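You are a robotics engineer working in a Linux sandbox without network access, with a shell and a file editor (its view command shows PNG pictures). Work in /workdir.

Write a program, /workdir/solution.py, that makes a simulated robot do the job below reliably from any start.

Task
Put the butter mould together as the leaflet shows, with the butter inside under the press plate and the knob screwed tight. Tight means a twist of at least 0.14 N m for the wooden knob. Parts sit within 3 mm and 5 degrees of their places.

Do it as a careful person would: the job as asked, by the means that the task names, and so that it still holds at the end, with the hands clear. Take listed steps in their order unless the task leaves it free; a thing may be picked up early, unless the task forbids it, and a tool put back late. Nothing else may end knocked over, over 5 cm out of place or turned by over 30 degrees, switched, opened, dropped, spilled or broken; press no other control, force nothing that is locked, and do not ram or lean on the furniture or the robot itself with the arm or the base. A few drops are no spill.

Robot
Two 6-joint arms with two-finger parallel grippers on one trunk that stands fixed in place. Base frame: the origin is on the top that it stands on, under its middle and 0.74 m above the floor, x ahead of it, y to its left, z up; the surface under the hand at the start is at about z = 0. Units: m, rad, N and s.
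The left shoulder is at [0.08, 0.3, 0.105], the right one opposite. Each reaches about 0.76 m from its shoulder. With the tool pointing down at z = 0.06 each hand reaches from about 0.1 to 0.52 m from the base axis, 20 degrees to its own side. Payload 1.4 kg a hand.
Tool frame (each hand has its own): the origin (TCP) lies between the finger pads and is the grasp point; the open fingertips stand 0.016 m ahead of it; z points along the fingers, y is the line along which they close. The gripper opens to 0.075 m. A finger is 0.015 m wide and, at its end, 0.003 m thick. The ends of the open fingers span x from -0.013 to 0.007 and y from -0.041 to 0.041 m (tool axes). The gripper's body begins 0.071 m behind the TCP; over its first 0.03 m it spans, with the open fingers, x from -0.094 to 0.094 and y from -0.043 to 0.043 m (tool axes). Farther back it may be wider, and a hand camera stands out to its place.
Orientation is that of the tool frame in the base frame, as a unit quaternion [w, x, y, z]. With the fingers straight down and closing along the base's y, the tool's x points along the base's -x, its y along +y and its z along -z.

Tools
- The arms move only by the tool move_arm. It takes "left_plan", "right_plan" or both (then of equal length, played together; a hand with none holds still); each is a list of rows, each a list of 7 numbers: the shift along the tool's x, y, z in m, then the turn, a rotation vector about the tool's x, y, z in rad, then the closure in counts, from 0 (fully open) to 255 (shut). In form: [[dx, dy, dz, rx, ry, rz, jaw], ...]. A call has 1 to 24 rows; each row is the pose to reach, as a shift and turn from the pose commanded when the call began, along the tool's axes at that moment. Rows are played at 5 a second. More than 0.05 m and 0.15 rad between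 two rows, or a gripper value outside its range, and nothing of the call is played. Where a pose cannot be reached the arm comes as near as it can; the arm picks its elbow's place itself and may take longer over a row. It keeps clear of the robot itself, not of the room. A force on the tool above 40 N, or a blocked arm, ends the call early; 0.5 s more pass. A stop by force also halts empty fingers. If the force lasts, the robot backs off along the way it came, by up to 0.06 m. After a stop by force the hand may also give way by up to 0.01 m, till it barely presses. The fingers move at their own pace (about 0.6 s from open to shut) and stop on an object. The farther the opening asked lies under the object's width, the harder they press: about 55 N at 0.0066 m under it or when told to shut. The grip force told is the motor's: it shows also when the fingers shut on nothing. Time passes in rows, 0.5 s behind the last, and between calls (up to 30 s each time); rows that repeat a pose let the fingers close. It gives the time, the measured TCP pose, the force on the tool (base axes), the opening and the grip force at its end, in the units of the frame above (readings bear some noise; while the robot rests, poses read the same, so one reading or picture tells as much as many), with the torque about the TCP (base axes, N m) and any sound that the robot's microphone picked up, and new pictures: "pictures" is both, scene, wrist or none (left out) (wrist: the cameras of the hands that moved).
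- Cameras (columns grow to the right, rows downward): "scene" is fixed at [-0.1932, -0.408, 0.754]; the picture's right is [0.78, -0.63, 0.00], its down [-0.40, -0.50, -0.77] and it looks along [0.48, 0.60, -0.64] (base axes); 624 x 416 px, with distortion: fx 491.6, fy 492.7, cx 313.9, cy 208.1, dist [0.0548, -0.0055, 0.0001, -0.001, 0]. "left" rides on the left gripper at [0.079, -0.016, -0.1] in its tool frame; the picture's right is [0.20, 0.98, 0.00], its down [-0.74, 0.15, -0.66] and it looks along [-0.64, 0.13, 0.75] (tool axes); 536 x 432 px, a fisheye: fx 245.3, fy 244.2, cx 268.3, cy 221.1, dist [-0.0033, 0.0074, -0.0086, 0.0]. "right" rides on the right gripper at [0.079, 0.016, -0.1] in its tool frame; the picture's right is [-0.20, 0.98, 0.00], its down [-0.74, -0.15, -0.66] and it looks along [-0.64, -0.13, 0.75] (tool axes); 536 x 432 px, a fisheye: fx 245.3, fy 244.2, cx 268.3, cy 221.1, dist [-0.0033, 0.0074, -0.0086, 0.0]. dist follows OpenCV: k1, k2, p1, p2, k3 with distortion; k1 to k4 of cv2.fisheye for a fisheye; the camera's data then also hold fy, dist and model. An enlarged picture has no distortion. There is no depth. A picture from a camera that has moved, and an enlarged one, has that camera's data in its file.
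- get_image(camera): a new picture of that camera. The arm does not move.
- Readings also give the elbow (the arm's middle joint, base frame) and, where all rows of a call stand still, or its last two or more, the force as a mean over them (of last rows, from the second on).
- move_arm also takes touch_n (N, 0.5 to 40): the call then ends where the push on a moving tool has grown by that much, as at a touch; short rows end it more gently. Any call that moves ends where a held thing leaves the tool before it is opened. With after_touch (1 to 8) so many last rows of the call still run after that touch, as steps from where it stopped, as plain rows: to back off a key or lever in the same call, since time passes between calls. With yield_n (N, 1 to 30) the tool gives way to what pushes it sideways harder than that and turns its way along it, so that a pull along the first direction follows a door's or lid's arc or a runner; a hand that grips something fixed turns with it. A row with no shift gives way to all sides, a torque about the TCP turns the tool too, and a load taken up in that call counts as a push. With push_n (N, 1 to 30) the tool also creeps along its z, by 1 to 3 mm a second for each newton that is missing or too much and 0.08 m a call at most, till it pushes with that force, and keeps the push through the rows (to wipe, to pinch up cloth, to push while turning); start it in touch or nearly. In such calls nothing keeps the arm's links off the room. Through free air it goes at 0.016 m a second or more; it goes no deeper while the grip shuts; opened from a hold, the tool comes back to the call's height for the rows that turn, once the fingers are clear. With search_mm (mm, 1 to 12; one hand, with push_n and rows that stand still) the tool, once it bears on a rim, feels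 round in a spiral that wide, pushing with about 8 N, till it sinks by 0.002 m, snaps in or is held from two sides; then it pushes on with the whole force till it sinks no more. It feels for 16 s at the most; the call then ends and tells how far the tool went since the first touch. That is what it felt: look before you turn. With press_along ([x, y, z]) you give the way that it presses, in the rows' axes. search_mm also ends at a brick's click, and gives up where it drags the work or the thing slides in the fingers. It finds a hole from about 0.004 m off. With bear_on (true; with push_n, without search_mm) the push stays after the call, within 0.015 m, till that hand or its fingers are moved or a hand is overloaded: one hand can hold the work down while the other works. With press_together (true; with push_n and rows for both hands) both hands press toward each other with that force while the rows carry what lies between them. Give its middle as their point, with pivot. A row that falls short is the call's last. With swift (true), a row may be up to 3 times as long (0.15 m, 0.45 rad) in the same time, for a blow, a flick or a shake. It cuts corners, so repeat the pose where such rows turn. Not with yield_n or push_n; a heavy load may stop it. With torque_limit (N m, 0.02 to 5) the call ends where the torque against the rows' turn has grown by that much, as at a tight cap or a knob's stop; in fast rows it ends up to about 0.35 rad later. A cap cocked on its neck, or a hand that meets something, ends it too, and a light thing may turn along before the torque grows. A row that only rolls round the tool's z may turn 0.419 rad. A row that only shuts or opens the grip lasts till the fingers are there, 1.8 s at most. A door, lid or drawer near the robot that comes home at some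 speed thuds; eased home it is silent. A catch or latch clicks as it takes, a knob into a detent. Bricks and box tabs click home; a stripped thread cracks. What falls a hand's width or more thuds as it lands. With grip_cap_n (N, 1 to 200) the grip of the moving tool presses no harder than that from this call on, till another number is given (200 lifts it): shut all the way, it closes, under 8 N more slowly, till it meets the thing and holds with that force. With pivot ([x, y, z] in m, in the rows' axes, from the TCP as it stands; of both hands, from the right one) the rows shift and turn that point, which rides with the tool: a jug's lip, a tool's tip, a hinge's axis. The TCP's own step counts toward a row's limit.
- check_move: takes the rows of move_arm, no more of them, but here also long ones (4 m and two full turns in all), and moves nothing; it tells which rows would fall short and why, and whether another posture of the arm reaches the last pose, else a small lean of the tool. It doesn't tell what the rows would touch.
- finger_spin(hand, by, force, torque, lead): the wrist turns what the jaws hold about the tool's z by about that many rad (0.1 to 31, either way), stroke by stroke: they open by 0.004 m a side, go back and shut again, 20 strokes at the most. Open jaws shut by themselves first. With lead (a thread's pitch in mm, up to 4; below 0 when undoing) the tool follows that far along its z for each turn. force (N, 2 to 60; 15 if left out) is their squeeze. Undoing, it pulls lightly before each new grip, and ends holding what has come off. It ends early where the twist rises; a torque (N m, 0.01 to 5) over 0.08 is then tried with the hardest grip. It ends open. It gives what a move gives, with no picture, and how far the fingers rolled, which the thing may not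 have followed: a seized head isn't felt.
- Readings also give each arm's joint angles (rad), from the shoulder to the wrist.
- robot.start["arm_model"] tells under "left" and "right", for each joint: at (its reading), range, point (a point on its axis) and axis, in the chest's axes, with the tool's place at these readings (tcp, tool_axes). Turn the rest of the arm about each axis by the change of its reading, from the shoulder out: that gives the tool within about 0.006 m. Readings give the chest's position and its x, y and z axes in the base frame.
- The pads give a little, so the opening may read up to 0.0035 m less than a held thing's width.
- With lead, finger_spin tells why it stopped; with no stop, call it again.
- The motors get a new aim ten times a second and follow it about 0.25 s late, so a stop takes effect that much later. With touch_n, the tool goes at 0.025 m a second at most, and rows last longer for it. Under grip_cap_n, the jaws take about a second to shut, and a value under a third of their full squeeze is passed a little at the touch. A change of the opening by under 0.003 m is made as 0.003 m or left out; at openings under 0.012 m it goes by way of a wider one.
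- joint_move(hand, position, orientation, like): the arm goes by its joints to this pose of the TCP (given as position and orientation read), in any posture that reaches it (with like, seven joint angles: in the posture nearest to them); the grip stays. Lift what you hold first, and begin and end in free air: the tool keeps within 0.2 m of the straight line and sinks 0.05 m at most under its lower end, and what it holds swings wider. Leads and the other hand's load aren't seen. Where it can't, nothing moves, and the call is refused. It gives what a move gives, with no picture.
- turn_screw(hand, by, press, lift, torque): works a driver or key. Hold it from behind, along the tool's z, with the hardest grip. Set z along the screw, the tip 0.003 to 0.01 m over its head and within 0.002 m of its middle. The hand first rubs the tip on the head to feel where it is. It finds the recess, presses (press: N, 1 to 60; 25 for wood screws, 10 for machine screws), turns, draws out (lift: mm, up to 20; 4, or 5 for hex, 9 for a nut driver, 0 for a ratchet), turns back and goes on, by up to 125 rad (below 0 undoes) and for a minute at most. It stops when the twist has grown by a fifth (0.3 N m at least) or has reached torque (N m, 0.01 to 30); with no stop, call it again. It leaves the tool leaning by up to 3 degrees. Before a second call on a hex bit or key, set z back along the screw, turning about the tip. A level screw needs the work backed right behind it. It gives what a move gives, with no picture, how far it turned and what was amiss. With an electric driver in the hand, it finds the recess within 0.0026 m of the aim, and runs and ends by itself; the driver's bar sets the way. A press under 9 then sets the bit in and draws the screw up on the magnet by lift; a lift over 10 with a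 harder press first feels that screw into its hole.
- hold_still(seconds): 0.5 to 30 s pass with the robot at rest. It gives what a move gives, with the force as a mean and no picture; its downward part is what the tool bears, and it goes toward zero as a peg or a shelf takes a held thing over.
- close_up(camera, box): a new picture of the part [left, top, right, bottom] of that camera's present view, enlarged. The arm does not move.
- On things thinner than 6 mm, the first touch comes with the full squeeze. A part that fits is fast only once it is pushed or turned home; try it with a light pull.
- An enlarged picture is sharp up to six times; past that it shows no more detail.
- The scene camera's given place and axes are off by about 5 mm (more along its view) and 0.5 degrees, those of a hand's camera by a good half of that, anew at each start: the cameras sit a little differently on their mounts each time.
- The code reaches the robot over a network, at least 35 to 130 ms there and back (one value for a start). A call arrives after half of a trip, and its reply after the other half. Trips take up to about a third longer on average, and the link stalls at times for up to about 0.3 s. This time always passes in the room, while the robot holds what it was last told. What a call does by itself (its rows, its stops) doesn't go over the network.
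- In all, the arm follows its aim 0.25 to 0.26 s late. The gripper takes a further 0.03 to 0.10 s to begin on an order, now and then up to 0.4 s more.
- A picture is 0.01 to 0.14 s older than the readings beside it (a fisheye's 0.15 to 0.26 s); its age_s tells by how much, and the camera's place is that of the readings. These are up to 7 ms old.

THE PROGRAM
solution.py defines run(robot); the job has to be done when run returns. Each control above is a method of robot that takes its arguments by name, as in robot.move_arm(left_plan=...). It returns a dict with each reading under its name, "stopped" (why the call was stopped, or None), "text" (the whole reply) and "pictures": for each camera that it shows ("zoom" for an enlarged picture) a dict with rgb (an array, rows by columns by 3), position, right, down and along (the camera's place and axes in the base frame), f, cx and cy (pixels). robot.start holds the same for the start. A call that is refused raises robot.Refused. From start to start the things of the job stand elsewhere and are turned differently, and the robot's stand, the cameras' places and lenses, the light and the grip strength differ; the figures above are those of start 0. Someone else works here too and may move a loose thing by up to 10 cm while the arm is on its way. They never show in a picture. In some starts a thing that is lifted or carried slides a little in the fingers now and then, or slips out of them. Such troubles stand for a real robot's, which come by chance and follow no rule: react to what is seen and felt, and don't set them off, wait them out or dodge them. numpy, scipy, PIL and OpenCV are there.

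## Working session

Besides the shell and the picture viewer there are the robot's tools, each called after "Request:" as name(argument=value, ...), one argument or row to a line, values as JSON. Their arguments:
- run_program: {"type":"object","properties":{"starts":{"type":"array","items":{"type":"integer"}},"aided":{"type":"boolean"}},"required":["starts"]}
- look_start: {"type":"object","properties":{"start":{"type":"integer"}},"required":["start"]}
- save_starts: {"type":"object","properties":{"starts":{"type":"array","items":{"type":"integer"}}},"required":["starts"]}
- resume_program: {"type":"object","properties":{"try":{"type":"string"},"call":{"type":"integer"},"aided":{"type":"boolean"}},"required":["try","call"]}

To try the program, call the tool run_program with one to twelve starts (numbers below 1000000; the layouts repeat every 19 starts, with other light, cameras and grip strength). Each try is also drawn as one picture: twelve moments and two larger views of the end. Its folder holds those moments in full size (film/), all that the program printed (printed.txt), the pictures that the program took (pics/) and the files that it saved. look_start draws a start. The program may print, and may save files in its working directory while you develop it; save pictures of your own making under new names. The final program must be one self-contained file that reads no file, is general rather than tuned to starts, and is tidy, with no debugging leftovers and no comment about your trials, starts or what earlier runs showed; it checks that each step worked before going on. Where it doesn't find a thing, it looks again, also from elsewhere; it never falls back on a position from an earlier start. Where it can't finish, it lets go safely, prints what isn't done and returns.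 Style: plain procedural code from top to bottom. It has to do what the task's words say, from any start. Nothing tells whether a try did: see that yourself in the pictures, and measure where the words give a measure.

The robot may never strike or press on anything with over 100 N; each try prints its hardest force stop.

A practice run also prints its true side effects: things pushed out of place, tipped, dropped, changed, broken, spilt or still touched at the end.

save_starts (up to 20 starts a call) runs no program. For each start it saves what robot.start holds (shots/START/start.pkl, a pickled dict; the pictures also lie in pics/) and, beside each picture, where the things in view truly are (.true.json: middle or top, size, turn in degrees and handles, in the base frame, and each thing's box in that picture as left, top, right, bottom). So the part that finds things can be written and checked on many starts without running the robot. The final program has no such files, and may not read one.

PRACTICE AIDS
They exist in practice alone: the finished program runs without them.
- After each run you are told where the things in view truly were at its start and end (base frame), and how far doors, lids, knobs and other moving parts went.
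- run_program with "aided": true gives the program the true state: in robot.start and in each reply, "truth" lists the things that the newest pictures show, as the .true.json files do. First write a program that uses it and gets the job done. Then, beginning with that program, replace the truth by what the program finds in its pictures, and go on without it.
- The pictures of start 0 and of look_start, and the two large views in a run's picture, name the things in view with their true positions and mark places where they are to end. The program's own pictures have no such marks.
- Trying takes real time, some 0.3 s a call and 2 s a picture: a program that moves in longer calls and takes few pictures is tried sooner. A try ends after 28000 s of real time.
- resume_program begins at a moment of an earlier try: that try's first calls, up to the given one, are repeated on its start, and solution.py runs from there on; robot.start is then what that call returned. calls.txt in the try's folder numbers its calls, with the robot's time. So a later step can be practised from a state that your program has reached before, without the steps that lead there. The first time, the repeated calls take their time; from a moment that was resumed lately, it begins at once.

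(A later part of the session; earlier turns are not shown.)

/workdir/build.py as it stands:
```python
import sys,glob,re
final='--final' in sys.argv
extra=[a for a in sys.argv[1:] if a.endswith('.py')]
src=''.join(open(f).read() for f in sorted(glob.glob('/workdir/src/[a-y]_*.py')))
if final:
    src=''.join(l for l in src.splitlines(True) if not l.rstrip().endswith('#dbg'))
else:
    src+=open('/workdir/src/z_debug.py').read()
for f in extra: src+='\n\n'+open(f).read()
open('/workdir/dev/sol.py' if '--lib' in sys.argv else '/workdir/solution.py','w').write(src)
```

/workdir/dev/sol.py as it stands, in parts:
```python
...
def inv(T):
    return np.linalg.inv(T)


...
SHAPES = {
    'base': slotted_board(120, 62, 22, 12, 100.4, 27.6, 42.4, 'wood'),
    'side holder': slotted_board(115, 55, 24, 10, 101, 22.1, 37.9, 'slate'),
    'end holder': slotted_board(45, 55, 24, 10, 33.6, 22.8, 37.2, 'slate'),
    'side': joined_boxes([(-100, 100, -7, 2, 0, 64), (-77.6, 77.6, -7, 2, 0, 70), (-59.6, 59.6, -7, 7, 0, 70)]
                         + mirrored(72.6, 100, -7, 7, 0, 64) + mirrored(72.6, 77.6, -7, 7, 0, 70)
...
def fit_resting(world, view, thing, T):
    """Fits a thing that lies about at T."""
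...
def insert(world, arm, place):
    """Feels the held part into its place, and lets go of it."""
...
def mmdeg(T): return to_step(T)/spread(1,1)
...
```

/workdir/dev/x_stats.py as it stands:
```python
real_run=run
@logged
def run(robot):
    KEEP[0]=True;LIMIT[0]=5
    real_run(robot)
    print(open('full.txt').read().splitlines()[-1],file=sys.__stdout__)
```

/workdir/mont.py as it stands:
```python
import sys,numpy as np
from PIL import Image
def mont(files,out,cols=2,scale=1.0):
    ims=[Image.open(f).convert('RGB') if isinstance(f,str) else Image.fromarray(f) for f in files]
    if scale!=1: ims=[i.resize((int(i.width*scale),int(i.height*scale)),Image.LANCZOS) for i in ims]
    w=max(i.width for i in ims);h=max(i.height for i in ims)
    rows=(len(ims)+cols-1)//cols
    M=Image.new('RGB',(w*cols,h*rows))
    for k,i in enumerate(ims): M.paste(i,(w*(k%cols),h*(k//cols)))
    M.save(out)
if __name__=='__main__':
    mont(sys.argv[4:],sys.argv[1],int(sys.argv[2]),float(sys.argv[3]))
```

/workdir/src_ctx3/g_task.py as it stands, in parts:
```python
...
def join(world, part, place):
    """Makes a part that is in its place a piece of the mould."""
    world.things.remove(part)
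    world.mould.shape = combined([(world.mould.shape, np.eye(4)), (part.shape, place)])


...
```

```bash
cd /workdir && python3 mont.py pics/m.png 1 0.8 runs/058_start41/v020_refit_end.jpg runs/058_start41/v021_refit_end.jpg runs/058_start41/v025_refit_end.jpg; cat src/b_vision.py
```

```text
# ---------------------------------------------------------------- pictures
# A view holds the pictures taken from one place (the whole one first, then enlarged
# ones), the camera's pose, and the shapes with poses that may hide things from it.

def camera_pose(picture):
    u, _, vt = np.linalg.svd(np.c_[picture['right'], picture['down'], picture['along']])
    return pose(u @ vt, picture['position'])


def project(picture, points):
    """Pixels of points given in the camera's frame."""
    x, y, z = points[..., 0], points[..., 1], points[..., 2]
    if picture.get('model') == 'fisheye':
        radius = np.hypot(x, y) + 1e-12
        angle = np.arctan2(radius, z)
        scale = angle * np.polyval([*picture['dist'][::-1], 1], angle ** 2) / radius
        x, y = x * scale, y * scale
    else:
        x, y = x / np.maximum(z, 1e-3), y / np.maximum(z, 1e-3)
        if picture.get('model'):
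            k1, k2, p1, p2, k3 = picture['dist']
            r2 = np.minimum(x * x + y * y, 2)
            scale = 1 + r2 * (k1 + r2 * (k2 + r2 * k3))
            x, y = x * scale + 2 * p1 * x * y + p2 * (r2 + 2 * x * x), y * scale + 2 * p2 * x * y + p1 * (r2 + 2 * y * y)
    return np.stack([picture['f'] * x + picture['cx'], picture.get('fy', picture['f']) * y + picture['cy']], -1)


def in_picture(picture, pixels, margin=3):
    rows, columns = picture['rgb'].shape[:2]
    u, v = pixels[..., 0], pixels[..., 1]
    inside = (u > margin) & (v > margin) & (u < columns - 1 - margin) & (v < rows - 1 - margin)
    if picture.get('model') == 'fisheye':
        inside &= np.hypot(u - picture['cx'], v - picture['cy']) < columns / 2 - 6 - margin
    return inside


def sample(image, pixels):
    pixels = pixels.astype(np.float32)
    return cv2.remap(image, pixels[..., 0], pixels[..., 1], cv2.INTER_LINEAR, borderMode=cv2.BORDER_REPLICATE)


def tints(picture):
    """Log brightness and the two log colour ratios of each pixel."""
    light = np.log(cv2.GaussianBlur(picture['rgb'].astype(np.float32), (0, 0), 0.8) + 4)
    return np.dstack([light.mean(2), light[..., 0] - light[..., 1], light[..., 1] - light[..., 2]])


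def table_tint(views):
    """The commonest warm tint on the work top, as these views of one camera show it."""
    spots = np.stack(np.meshgrid(np.arange(0.08, 0.58, 0.01), np.arange(-0.55, 0.7, 0.01), [0]), -1).reshape(-1, 3)
    seen = []
    for view in views:
        picture = view['pictures'][0]
        pixels = project(picture, moved(inv(view['camera']), spots))
        seen.append(sample(tints(picture), pixels[None, in_picture(picture, pixels)])[0])
    seen = np.vstack(seen)
    seen = seen[(seen[:, 1] > 0.04) & (seen[:, 0] > 3.3)]
    bins = np.arange(0, 0.6, 0.01)
    counts = cv2.GaussianBlur(np.histogram2d(seen[:, 1], seen[:, 2], [bins, bins])[0], (0, 0), 2)
    mode = bins[list(np.unravel_index(counts.argmax(), counts.shape))] + 0.005
    return np.median(seen[(np.abs(seen[:, 1:] - mode) < 0.04).all(1)], 0)


def materials(view, picture):
    """For each pixel, how likely each of the materials is."""
    if 'materials' not in picture:
        tint = tints(picture) - np.float32(view['arm'].table)
        odds = np.array([(1 + cv2.transform(((tint - mean) / width) ** 2, np.ones((1, 3))) / 8) ** np.float32(-5.5)
                         / width.prod() for mean, width in np.float32(list(COLOURS.values()))])
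        picture['materials'] = np.float16(odds / (odds.sum(0) + np.float32(1e-3)))
    return picture['materials']


def material_at(maps, colour, pixels):
    u = np.clip(pixels[..., 0] + 0.5, 0, maps.shape[2] - 1).astype(int)
    v = np.clip(pixels[..., 1] + 0.5, 0, maps.shape[1] - 1).astype(int)
    return np.float32(maps[colour, v, u])


def unhidden(view, points, others):
    """Which points (in the base frame) neither the hand nor the other things hide."""
    free = np.ones(len(points), bool)
    for shape, T in list(others) + view['screens']:
        back = inv(T)
        free[free] = ~hidden_by(shape, moved(back, points[free]), moved(back, view['camera'][:3, 3]))
    return free


# ---------------------------------------------------------------- fitting shapes to pictures

def edge_marks(view, pictures, shape, T, others, reach):
    """Looks across each visible edge of the shape, in the sharpest picture that shows it.

    Gives, for each sample, how a small step of the shape moves it across its edge (in
    pixels), and the offsets and strengths of the picture's edges within reach pixels.
    """
    in_camera = inv(view['camera']) @ T
    to_eye = inv(in_camera)[:3, 3] - shape['point']
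    facing1, facing2 = (to_eye * shape['face1']).sum(1), (to_eye * shape['face2']).sum(1)
    front1, front2 = facing1 > 0, facing2 > 0
    index = np.nonzero(np.where(shape['smooth'], front1 != front2, front1 | front2))[0]
    bulge = unit(shape['face1'] * abs(facing2)[:, None] + shape['face2'] * abs(facing1)[:, None])
    rounded = shape['point'] + shape['radius'][:, None] * (bulge - shape['face1'] - shape['face2'])
    points = moved(in_camera, rounded[index])
    ahead = points + 1e-4 * shape['along'][index] @ in_camera[:3, :3].T
    best, scale = np.full(len(index), -1), np.zeros(len(index))
    for k, picture in enumerate(pictures):
        pixels = project(picture, points)
        stretch = np.linalg.norm(project(picture, ahead) - pixels, axis=1) / 1e-4
        better = in_picture(picture, pixels) & (points[:, 2] > 0.01) & (stretch > scale)
        best[better], scale[better] = k, stretch[better]
    travel = np.cumsum(scale * shape['length'][index])
    spacing = max(4.0, travel[-1] / 900)
    used = (best >= 0) & (np.diff(travel // spacing, prepend=0) > 0)
    outward = shape['face1'][index] + shape['face2'][index]
    used[used] = unhidden(view, moved(T, shape['point'][index] + 1e-4 * outward)[used], [(shape, T), *others])
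    marks = []
    for k, picture in enumerate(pictures):
        mine = used & (best == k)
        if not mine.any():
            continue
        i = index[mine]
        pixels = project(picture, points[mine])
        slope = np.stack([project(picture, points[mine] + 1e-5 * axis) - pixels for axis in in_camera[:3, :3].T], -1) / 1e-5
        tangent = unit(np.einsum('nij,nj->ni', slope, shape['along'][i]))
        normal = np.c_[-tangent[:, 1], tangent[:, 0]]
        normal *= np.where(np.einsum('ni,nij,nj->n', normal, slope, outward[mine]) < 0, -1, 1)[:, None]
        across = np.einsum('ni,nij->nj', normal, slope)
        offsets = np.arange(-reach - 4, reach + 4.1, 0.5)
        line = pixels[:, None] + offsets[:, None] * normal[:, None]
        if 'light' not in picture:
            picture['light'] = np.log(cv2.GaussianBlur(picture['rgb'].astype(np.float32), (0, 0), 0.6) + 12)
        light = sum(sample(picture['light'], line + s * tangent[:, None]) for s in (-2.2, -0.7, 0.7, 2.2)) / 4
        change = np.linalg.norm(light[:, 9:-7] - light[:, 7:-9], axis=-1)
        before, middle, after = change[:, :-2], change[:, 1:-1], change[:, 2:]
        floor = 0.035 ** 2 + (4 * np.percentile(change, 25)) ** 2
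        own = material_at(materials(view, picture), shape['colour'][i][:, None], line)
        sums = np.cumsum(own, axis=1)
        inside, outside = (sums[:, 7:-11] - sums[:, 1:-17]) / 6, (sums[:, 16:-2] - sums[:, 10:-8]) / 6
        outline = (front1 != front2)[i][:, None]
        strength = middle ** 2 / (middle ** 2 + floor) * (middle >= before) * (middle > after)
        weight = strength * np.where(outline, 0.15 + 0.35 * inside + 0.5 * inside * (1 - outside), 0.15 + 0.35 * inside)
        place = offsets[9:-9] + 0.25 * (before - after) / np.minimum(before - 2 * middle + after, -1e-9)
        top = np.argsort(-weight, axis=1)[:, :5]
        marks.append((np.c_[across, np.cross(shape['point'][i], across)],
                      *(np.take_along_axis(a, top, 1) for a in (place, weight, strength * (0.3 + 0.7 * inside)))))
    return [np.vstack(part) for part in zip(*marks)]


def converge(marks, steps, prior, origin, blurs):
    """Draws each trial step toward the nearest edges; gives the steps, their scores and information."""
    across, place, weight, _ = marks
    for blur in blurs:
        miss = place - (steps @ across.T)[..., None]
        match = weight * np.exp(-0.5 * (miss / blur) ** 2)
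        share = match / (match.sum(-1, keepdims=True) + 0.12)
        noise = 2 * max(blur, 0.8) ** 2
        information = (across.T * share.sum(-1)[:, None]) @ across / noise
        pull = (share * miss).sum(-1) @ across / noise + (origin - steps) @ prior
        steps = steps + np.linalg.solve(information + prior, pull[..., None])[..., 0]
    scores = match.max(-1).sum(-1) - 0.5 * ((steps - origin) @ prior * (steps - origin)).sum(-1)
    return steps, scores, information


def fit(view, shape, guess, doubt, others=(), widely=True):
    """Fits a shape's pose to a view.

    doubt is how far the guess may be off: three shifts and three turns along the shape's
    own axes.  Gives the pose, the share of its edges that the pictures bear out, the
    number of edge samples, the information that they give, and the ways that they face.
    """
    prior = np.diag(doubt ** -2)
    T = guess
    whole = view['pictures'][:1]
    rounds = [(whole, 18, 2.5), (whole, 7, 1.2)] if widely else []
    rounds += [(whole, 3, 0)] + [(view['pictures'], 5, 0)] * (1 + (len(view['pictures']) > 1))
    for pictures, reach, blur in rounds:
        marks = edge_marks(view, pictures, shape, T, others, reach)
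        if not marks or len(marks[0]) < 15:
            return {'pose': guess, 'match': 0.0, 'count': 0, 'ways': np.zeros((2, 3, 3))}
        across, place, weight, strength = marks
        origin = to_step(inv(T) @ guess)
        steps = np.zeros((1, 6))
        if blur:
            width = np.linalg.cholesky(inv(prior + across.T @ across / len(across) / (0.45 * reach) ** 2))
            steps = np.r_[steps, RANDOM.normal(size=(700, 6)) @ width.T * RANDOM.uniform(0.2, 1, (700, 1))]
            miss = np.float32(place[::2]) - np.float32(steps @ across[::2].T)[..., None]
            scores = (np.float32(weight[::2]) / (1 + (miss / np.float32(blur)) ** 2)).max(-1).sum(-1)
            steps = steps[np.r_[0, np.argsort(-scores)[:15]]]
        blurs = [b for b in (3, 2.5, 2, 1.6) if b <= 1.4 * blur] + [1.4, 1.2, 1, 0.9, 0.8, 0.8]
        steps, scores, information = converge(marks, steps, prior, origin, blurs)
        best = scores.argmax()
        T = T @ from_step(steps[best])
    miss = place - (across @ steps[best])[:, None]
    match = (strength * np.exp(-0.5 * (miss / 1.2) ** 2)).max(1)
    ways = unit(across[:, :3])
    return {'pose': T, 'match': match.mean(), 'count': len(across), 'information': information[best],
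            'ways': np.array([ways.T * match @ ways, ways.T @ ways])}


def weakest(*fits):
    """The match that some fits have in the direction in which their edges bear the shape out least."""
    borne, asked = sum(found['ways'] for found in fits)
    return eigh(borne, asked + 0.5 * np.eye(3), eigvals_only=True)[0]


def evidence(found):
    """How many more of a fit's edge samples are borne out than chance would bear out."""
    return (found['match'] - 0.25) * found['count']


def outline_maps(view, others):
    """Blurred materials of the view's whole picture, and where the hand and the other things leave it clear."""
    picture = view['pictures'][0]
    clear = in_picture(picture, np.stack(np.indices(picture['rgb'].shape[:2])[::-1], -1)).astype(np.uint8)
    for shape, T in view['screens'] + list(others):
        for piece in shape['pieces']:
            points = moved(inv(view['camera']) @ T, piece[::len(piece) // 17 + 1])
            mixed = (points[:, None] + np.linspace(0, 1, 5)[:, None, None, None] * (points - points[:, None])).reshape(-1, 3)
            pixels = project(picture, mixed[mixed[:, 2] > 0])
            if len(pixels):
                cv2.fillConvexPoly(clear, cv2.convexHull(np.clip(pixels, -2000, 2000).astype(np.int32)), 0)
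    return np.array([cv2.GaussianBlur(np.float32(m), (0, 0), 1.2) for m in materials(view, picture)] + [clear], np.float16)


def outline_scores(views, shape, poses, depth):
    """How well the shape's colour fills its outline, and ends there, at each of the poses."""
    sharp = np.nonzero(~shape['smooth'])[0]
    travel = np.cumsum(shape['length'][sharp])
    i = sharp[np.searchsorted(travel, (np.arange(130) + 0.5) / 130 * travel[-1])]
    point, along, face1, face2, colour = (shape[key][i] for key in ('point', 'along', 'face1', 'face2', 'colour'))
    gained, seen, most = np.zeros((3, len(poses)))
    for view, maps in views:
        picture = view['pictures'][0]
        in_camera = inv(view['camera']) @ poses
        to_eye = inv(in_camera)[:, None, :3, 3] - point
        h, s = np.nonzero(((to_eye * face1).sum(-1) > 0) != ((to_eye * face2).sum(-1) > 0))
        out = np.cross(along[s], unit(to_eye[h, s]))
        length = np.linalg.norm(out, axis=1)
        out = unit(out) * np.sign((out * (face1 + face2)[s]).sum(1))[:, None] * depth
        pair = project(picture, moved(in_camera[h], point[s, None] + out[:, None] * [[-1], [1]]))
        near = np.minimum(1, picture['f'] / 900 / np.linalg.norm(to_eye[h, s], axis=1)) ** 2
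        clear = length * material_at(maps, -1, pair).min(1)
        inside, outside = material_at(maps, colour[s, None], pair).T
        paper = material_at(maps, COLOUR['white'], pair[:, 1]) * (colour[s] != COLOUR['yellow'])
        whole = np.bincount(h, length, len(poses)) + 1e-9
        gained += np.bincount(h, near * clear * (inside * (1 - paper) - outside), len(poses)) / whole
        seen += np.bincount(h, near * clear, len(poses)) / whole
        most = np.maximum(most, np.bincount(h, near, len(poses)) / (np.bincount(h, minlength=len(poses)) + 1e-9))
    return gained / np.maximum(seen, 0.6 * most + 1e-3)


def filled(views, shape, points):
    """How much of the shape's colour the views show at each set of points."""
    total, weight = np.zeros((2, len(points)))
    for view, maps in views:
        pixels = project(view['pictures'][0], moved(inv(view['camera']), points))
        clear = material_at(maps, -1, pixels)
        total += (sum(material_at(maps, colour, pixels) for colour in np.unique(shape['colour'])) * clear).sum(1)
        weight += clear.sum(1)
    return total / np.maximum(weight, 0.5 * points.shape[1])


def find(views, shape, rests, area, others, count, jitter):
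    """The likeliest poses, with scores, of a shape that lies in about one of the poses rests, shifted on the table.

    area is (x0, x1, y0, y1); jitter is how far the pose may lie from those tried.
    """
    views = [(view, outline_maps(view, others)) for view in views]
    spots = np.stack(np.meshgrid(np.arange(*area[:2], 0.007), np.arange(*area[2:], 0.007), [0]), -1).reshape(-1, 3)
    top = np.median(moved(rests, shape['corners'])[..., 2].max(1))
    spots = spots[filled(views, shape, spots[:, None] + np.linspace(0.1, 0.9, 5)[:, None] * (0, 0, top)) > 0.08]
    if not len(spots):
        return []
    middles = np.array([piece.mean(0) for piece in shape['pieces']])
    probes = shape['point'][::len(shape['point']) // 14 + 1]
    probes = moved(rests, 0.75 * probes + 0.25 * middles[np.linalg.norm(probes[:, None] - middles, axis=-1).argmin(1)])
    pairs = RANDOM.permutation(len(spots) * len(rests))[:200000]
    fills = np.concatenate([filled(views, shape, spots[some // len(rests), None] + probes[some % len(rests)])
                            for some in np.array_split(pairs, len(pairs) // 10000 + 1)])
    where, how = np.divmod(pairs[np.argsort(-fills)[:1000 + 250 * count]], len(rests))
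    poses = flat(*spots[where].T, 0) @ rests[how]
    scores = outline_scores(views, shape, poses, 0.006)
    found = []
    while len(found) < count and scores.max() > 0.1:
        T = poses[scores.argmax()]
        near = np.linalg.norm((poses - T)[:, :3] @ np.r_[shape['middle'], 1], axis=1) < 0.03
        scores[near & (poses[:, 2, :3] @ T[2, :3] > 0.9)] = 0
        for size in (1, 1, 0.7, 0.5, 0.3, 0.2):
            steps = RANDOM.normal(size=(40, 6)) * size * jitter
            tried = np.array([T] + [about(moved(T, shape['middle']), from_step(step)) @ T for step in steps])
            score = outline_scores(views, shape, tried, 0.003 + 0.002 * size)
            T = tried[score.argmax()]
        found.append((score.max(), T))
    return sorted(found, key=lambda pair: -pair[0])
```

View /workdir/pics/m.png

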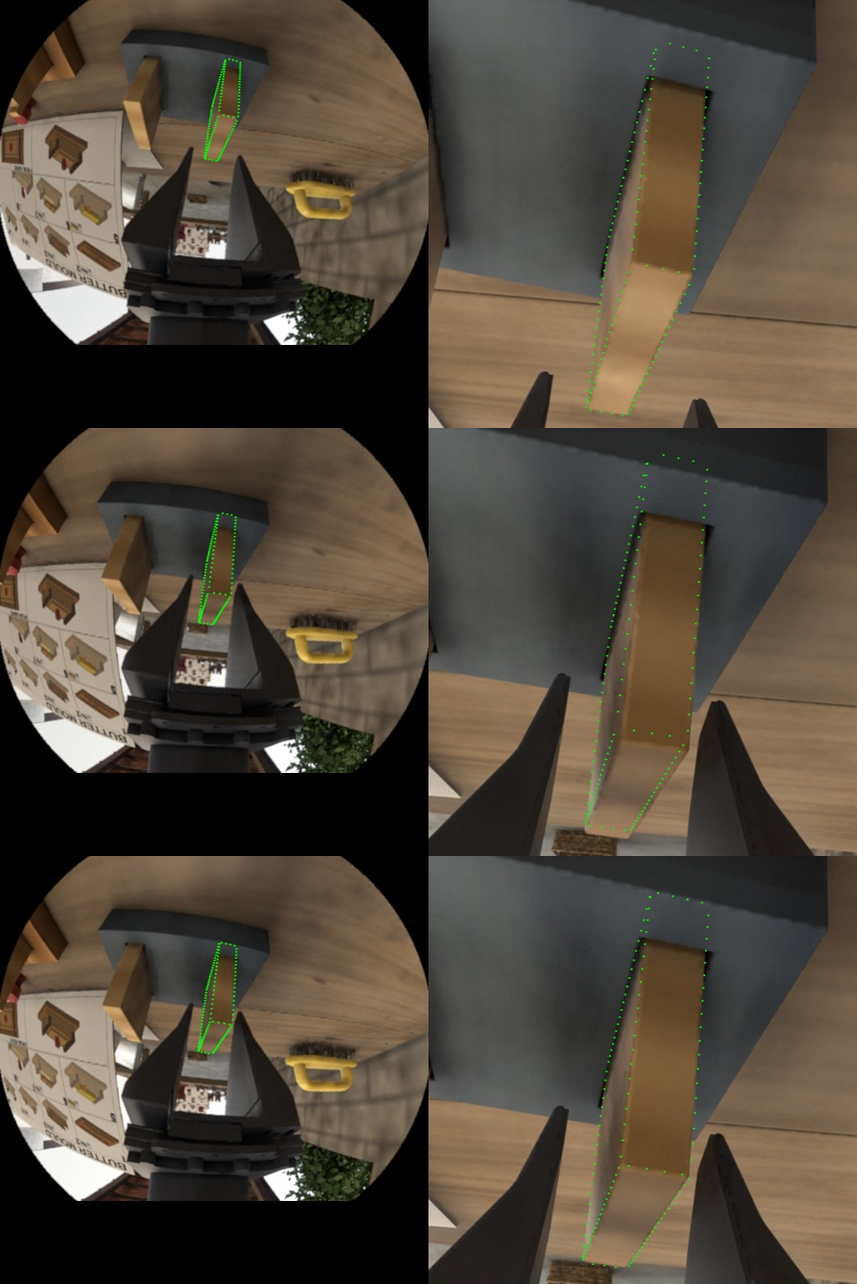

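```bash
cd /workdir && cat src/a_shapes.py
```

```text
"""Puts the butter mould together: sides, ends, clamps, butter, press plate, knob.

Every part has an edge model that is fitted to the hand cameras' pictures.  A first
look round finds the parts and calibrates both arms.  Each part is then picked up,
lined up with its place by sight, felt home, and checked before the next one.
Poses are 4 x 4 matrices in the base frame, in metres; shapes are given in millimetres.
"""
import itertools
from types import SimpleNamespace

import cv2
import numpy as np
from scipy.linalg import eigh
from scipy.optimize import least_squares
from scipy.spatial import ConvexHull
from scipy.spatial.transform import Rotation

MM = 1e-3
DEG = np.pi / 180
HANDS = ('left', 'right')
RANDOM = np.random.default_rng(0)


class Trouble(Exception):
    """A step did not work out; the text says why."""


# ---------------------------------------------------------------- poses

def pose(rotation=np.eye(3), position=(0, 0, 0)):
    T = np.eye(4)
    T[:3, :3] = rotation
    T[:3, 3] = position
    return T


def shift(x=0.0, y=0.0, z=0.0):
    return pose(position=(x, y, z))


def turn(axis, angle):
    """Rotation(s) about the x, y or z axis (0, 1, 2)."""
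    T = np.tile(np.eye(4), np.shape(angle) + (1, 1))
    i, j = (axis + 1) % 3, (axis + 2) % 3
    T[..., i, i] = T[..., j, j] = np.cos(angle)
    T[..., j, i] = np.sin(angle)
    T[..., i, j] = -np.sin(angle)
    return T


def flat(x, y, z, yaw):
    """Upright pose(s) at a place, turned by yaw."""
    x, y, z, yaw = np.broadcast_arrays(x, y, z, yaw)
    T = turn(2, yaw)
    T[..., :3, 3] = np.stack([x, y, z], -1)
    return T


def inv(T):
    return np.linalg.inv(T)


def moved(T, points):
    return points @ np.swapaxes(T[..., :3, :3], -1, -2) + (T[:3, 3] if T.ndim == 2 else T[..., None, :3, 3])


def from_step(step):
    """Pose from a shift and a rotation vector."""
    return pose(Rotation.from_rotvec(step[3:]).as_matrix(), step[:3])


def to_step(T):
    return np.r_[T[:3, 3], Rotation.from_matrix(T[:3, :3]).as_rotvec()]


def about(point, T):
    """The motion T carried out about a point instead of the origin."""
    return shift(*point) @ T @ shift(*-np.asarray(point))


def unit(v):
    return v / (np.linalg.norm(v, axis=-1, keepdims=True) + 1e-12)


def yaw_of(T):
    return np.arctan2(T[1, 0] - T[0, 1], T[0, 0] + T[1, 1])


def spread(mm, degrees):
    """Sizes for the three shifts and the three turns of a step."""
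    return np.r_[np.broadcast_to(mm, 3) * MM, np.broadcast_to(degrees, 3) * DEG]


QUARTER_TURNS = np.array([pose(R) for R in Rotation.create_group('O').as_matrix().round()])


# ---------------------------------------------------------------- shapes
# A shape holds samples of its edges (point, direction, the normals of the two faces
# that meet there, length, colour, the radius it is rounded to) and the convex pieces that it is made of.

# Mean and spread of each material: log brightness, log red/green, log green/blue,
# all taken against the table top's own.
COLOURS = {
    'table': ((-0.1, 0.0, 0.0), (0.4, 0.03, 0.04)),
    'wood': ((0.0, 0.1, 0.2), (0.45, 0.05, 0.065)),
    'walnut': ((-0.7, 0.15, 0.04), (0.45, 0.08, 0.1)),
    'red': ((-0.65, 0.78, -0.03), (0.5, 0.22, 0.12)),
    'yellow': ((0.3, -0.02, 0.47), (0.35, 0.05, 0.13)),
    'slate': ((-0.5, -0.22, -0.23), (0.4, 0.045, 0.05)),
    'white': ((0.45, -0.11, -0.09), (0.3, 0.04, 0.06)),
    'black': ((-1.5, -0.18, -0.22), (0.4, 0.07, 0.09)),
}
COLOUR = {name: i for i, name in enumerate(COLOURS)}
EDGE_KEYS = ('point', 'along', 'face1', 'face2', 'length', 'smooth', 'colour', 'radius')


def make_shape(edges, pieces):
    shape = {key: np.array(values) for key, values in zip(EDGE_KEYS, zip(*edges))}
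    shape['pieces'] = pieces
    return with_planes(shape)


def with_planes(shape):
    planes = [np.unique(ConvexHull(piece).equations.round(7), axis=0) for piece in shape['pieces']]
    shape['planes'] = np.vstack(planes)
    shape['first'] = np.cumsum([0] + [len(p) for p in planes[:-1]])
    shape['corners'] = np.vstack(shape['pieces'])
    shape['middle'] = (shape['corners'].min(0) + shape['corners'].max(0)) / 2
    return shape


def box_corners(box):
    return np.array(list(itertools.product(*np.reshape(box, (3, 2))))) * MM


def mirrored(x0, x1, y0, y1, z0, z1):
    """A box with its mirror images in x and y."""
    return list({(*sorted((a * x0, a * x1)), *sorted((b * y0, b * y1)), z0, z1)
                 for a in (1, -1) for b in (1, -1)})


def joined_boxes(boxes, colour, radius=0.8):
    """The shape that some boxes (x0, x1, y0, y1, z0, z1) make together, with its outer edges rounded."""
    spans = np.reshape(boxes, (-1, 3, 2)).astype(float)
    grid = [np.unique(spans[:, axis]) for axis in range(3)]
    cells = np.stack(np.meshgrid(*[(g[1:] + g[:-1]) / 2 for g in grid], indexing='ij'), -1)[..., None, :]
    full = np.pad(((cells > spans[..., 0]) & (cells < spans[..., 1])).all(-1).any(-1), 1)
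    edges = []
    for a in range(3):
        b, c = (a + 1) % 3, (a + 2) % 3
        for j, k in itertools.product(range(len(grid[b])), range(len(grid[c]))):
            round_line = full.transpose(a, b, c)[1:-1, j:j + 2, k:k + 2].reshape(-1, 4)
            i = 0
            for solid, stretch in itertools.groupby(map(tuple, round_line)):
                n = len(list(stretch))
                low, high = grid[a][i] + 0.7, grid[a][i + n] - 0.7
                i += n
                if sum(solid) in (1, 3):
                    out = np.array(solid, float) @ [[1, 1], [1, -1], [-1, 1], [-1, -1]]
                    count = max(1, round((high - low) / 1.5))
                    for s in low + (np.arange(count) + 0.5) * (high - low) / count:
                        point = np.roll([s, grid[b][j], grid[c][k]], a) * MM
                        edges.append((point, np.eye(3)[a], np.eye(3)[b] * out[0], np.eye(3)[c] * out[1],
                                      (high - low) / count * MM, False, COLOUR[colour],
                                      radius * MM * (sum(solid) == 1)))
    return make_shape(edges, [box_corners(box) for box in boxes])


def turned(profile, rims, colour):
    """A shape of revolution about z from its (radius, height) profile; rims lists its sharp corners."""
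    profile = np.array([(0, profile[0][1]), *profile, (0, profile[-1][1])]) * MM
    slopes = unit(np.diff(profile, axis=0))
    normals = [np.array([dz, 0, -dr]) for dr, dz in slopes]
    step = 6 * DEG
    edges = []
    for i in rims:
        radius, z = profile[i + 1]
        for R in turn(2, np.arange(60) * step)[:, :3, :3]:
            edges.append((R @ [radius, 0, z], R[:, 1], R @ normals[i], R @ normals[i + 1],
                          radius * step, False, COLOUR[colour], 0))
    pieces = []
    half = turn(2, step / 2)[:3, :3]
    for i in range(1, len(profile) - 2):
        length = np.linalg.norm(profile[i + 1] - profile[i])
        count = max(1, round(length / (2 * MM)))
        for R in turn(2, np.arange(60) * step)[:, :3, :3]:
            for s in (np.arange(count) + 0.5) / count:
                radius, z = profile[i] + s * (profile[i + 1] - profile[i])
                edges.append((R @ [radius, 0, z], R @ [slopes[i, 0], 0, slopes[i, 1]], R @ half @ normals[i],
                              R @ half.T @ normals[i], length / count, True, COLOUR[colour], 0))
        pieces.append(np.array([R @ [radius, 0, z] for radius, z in profile[i:i + 2]
                                for R in turn(2, np.arange(12) * 30 * DEG)[:, :3, :3]]))
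    return make_shape(edges, pieces)


def combined(members):
    """One rigid shape from (shape, pose) pairs."""
    shape = {key: np.concatenate([s[key] for s, _ in members]) for key in EDGE_KEYS[4:]}
    shape['point'] = np.vstack([moved(T, s['point']) for s, T in members])
    for key in ('along', 'face1', 'face2'):
        shape[key] = np.vstack([s[key] @ T[:3, :3].T for s, T in members])
    shape['pieces'] = [moved(T, piece) for s, T in members for piece in s['pieces']]
    return with_planes(shape)


def slotted_board(x, y, z, floor, slot_x, slot_y0, slot_y1, colour):
    """A board with two slots along x."""
    return joined_boxes([(-x, x, -y, y, 0, floor), (-x, x, -slot_y0, slot_y0, 0, z)]
                        + mirrored(-x, x, slot_y1, y, 0, z) + mirrored(slot_x, x, -y, y, 0, z), colour)


# Each part's origin is the middle of its foot; x runs along it, the fingers close along y.
# A side has its grooves on the +y face.
SHAPES = {
    'base': slotted_board(120, 62, 22, 12, 100.4, 27.6, 42.4, 'wood'),
    'side holder': slotted_board(115, 55, 24, 10, 101, 22.1, 37.9, 'slate'),
    'end holder': slotted_board(45, 55, 24, 10, 33.6, 22.8, 37.2, 'slate'),
    'side': joined_boxes([(-100, 100, -7, 2, 0, 64), (-77.6, 77.6, -7, 2, 0, 70), (-59.6, 59.6, -7, 7, 0, 70)]
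                         + mirrored(72.6, 100, -7, 7, 0, 64) + mirrored(72.6, 77.6, -7, 7, 0, 70)
                         + mirrored(93.2, 100, -7, 7, 0, 70), 'wood'),
    'end': joined_boxes([(-32.5, 32.5, -6, 6, 0, 60)], 'wood'),
    'clamp': joined_boxes([(-55, 55, -7, 7, 25, 40)] + mirrored(43, 55, -7, 7, 0, 40), 'walnut'),
    'butter': joined_boxes([(-57, 57, -25, 25, 0, 50)], 'yellow', 3),
    'plate': combined([(joined_boxes([(-59, 59, -27, 27, 0, 20)], 'wood', 0.5), np.eye(4)),
                       (turned([(4, 20), (4, 32)], (0, 1), 'yellow'), np.eye(4))]),
    'knob': turned([(13, 0), (12.5, 6), (9, 14), (16, 20), (16, 33), (12, 38)], (0, 3, 4, 5), 'red'),
    'dish': joined_boxes([(-80, 80, -50, 50, 0, 4)], 'white'),
}
IN_HOLDER = (shift(0, -0.03, 0.01), shift(0, 0.03, 0.01))
for board in ('side', 'end'):
    SHAPES[board + 's'] = combined([(SHAPES[board + ' holder'], np.eye(4))] + [(SHAPES[board], T) for T in IN_HOLDER])


def hand_shape(width):
    """The fingers and the gripper's body in the tool frame, for an opening."""
    finger = np.array([(x, y, z) for xs, ys, z in (((-7, 6), (0, 3), 16), ((-15, 7), (0, 5.5), -4),
                                                   ((-62, 9), (0, 23), -54), ((-75, 9), (0, 24), -70))
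                       for x in xs for y in ys]) * MM + (0, width / 2, 0)
    return with_planes({'pieces': [finger, finger * (1, -1, 1), box_corners((-85, 9, -48, 48, -100, -64))]})


def hidden_by(shape, points, eye):
    """Which points (in the shape's frame) the shape hides from the eye."""
    normals, offsets = shape['planes'][:, :3], shape['planes'][:, 3]
    height = points @ normals.T + offsets
    rate = (eye @ normals.T + offsets) - height
    rate[np.abs(rate) < 1e-12] = 1e-12
    t = -height / rate
    enter = np.maximum.reduceat(np.where(rate < 0, t, 0), shape['first'], axis=1)
    leave = np.minimum.reduceat(np.where(rate > 0, t, 1), shape['first'], axis=1)
    return (np.maximum(enter, 0) < np.minimum(leave, 1)).any(1)


def gap_to(shape, points):
    """Roughly how far each point (in the shape's frame) lies outside the shape."""
    height = points @ shape['planes'][:, :3].T + shape['planes'][:, 3]
    return np.maximum.reduceat(height, shape['first'], axis=-1).min(-1)
```

```bash
cd /workdir && python3 build.py --lib && cat > dev/t_refit2.py <<'EOF'
import sys,glob,pickle,os
sys.path.insert(0,'/workdir/dev')
from sol import *
import sol
sys.modules['solution']=sol
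for f in sorted(glob.glob(sys.argv[1])):
    view,kind,T,floor,others,truth=pickle.load(open(f,'rb'))
    th=SimpleNamespace(kind=kind,shape=SHAPES[kind],pose=T,floor=floor)
    w=SimpleNamespace(things=[SimpleNamespace(shape=s,pose=P,lost=False) for s,P in others])
    r=[fit_resting(w,view,th,T) for _ in range(4)]
    m=[x['match'] for x in r]
    if max(m)-min(m)>.06 or min(m)<.3: print(f[-32:],kind,' | '.join('%.2f %s'%(x['match'],mmdeg(inv(T)@x['pose'])[:3]) for x in r))
EOF
python3 dev/t_refit2.py 'runs/058_*/k*_refit.pkl' | cut -c1-200
```

```text
runs/058_start39/k037_refit.pkl clamp 0.59 [ 1.4 -1.2  3.5] | 0.59 [ 1.4 -1.2  3.5] | 0.59 [ 1.4 -1.2  3.5] | 0.46 [ 2.1 -1.6  1.2]
runs/058_start39/k039_refit.pkl clamp 0.55 [-1.   0.   0.1] | 0.45 [-0.5 -0.5 -2.5] | 0.42 [-0.3 -0.8 -2.9] | 0.44 [-0.5 -0.7 -2.7]
runs/058_start39/k060_refit.pkl knob 0.22 [ 1.1 -0.2 -2.9] | 0.22 [ 1.1 -0.2 -2.9] | 0.22 [ 1.1 -0.3 -2.9] | 0.22 [ 1.1 -0.3 -2.9]
runs/058_start41/k021_refit.pkl end 0.10 [ 1.4  0.  -1.5] | 0.10 [ 1.8  0.1 -1.4] | 0.10 [ 1.8  0.1 -1.4] | 0.10 [ 1.1  0.  -1.6]
```

```bash
cd /workdir && python3 build.py dev/x_stats.py; df -h /workdir | tail -1
```

```text
/dev/vda        252G   25G   57G  30% /
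```

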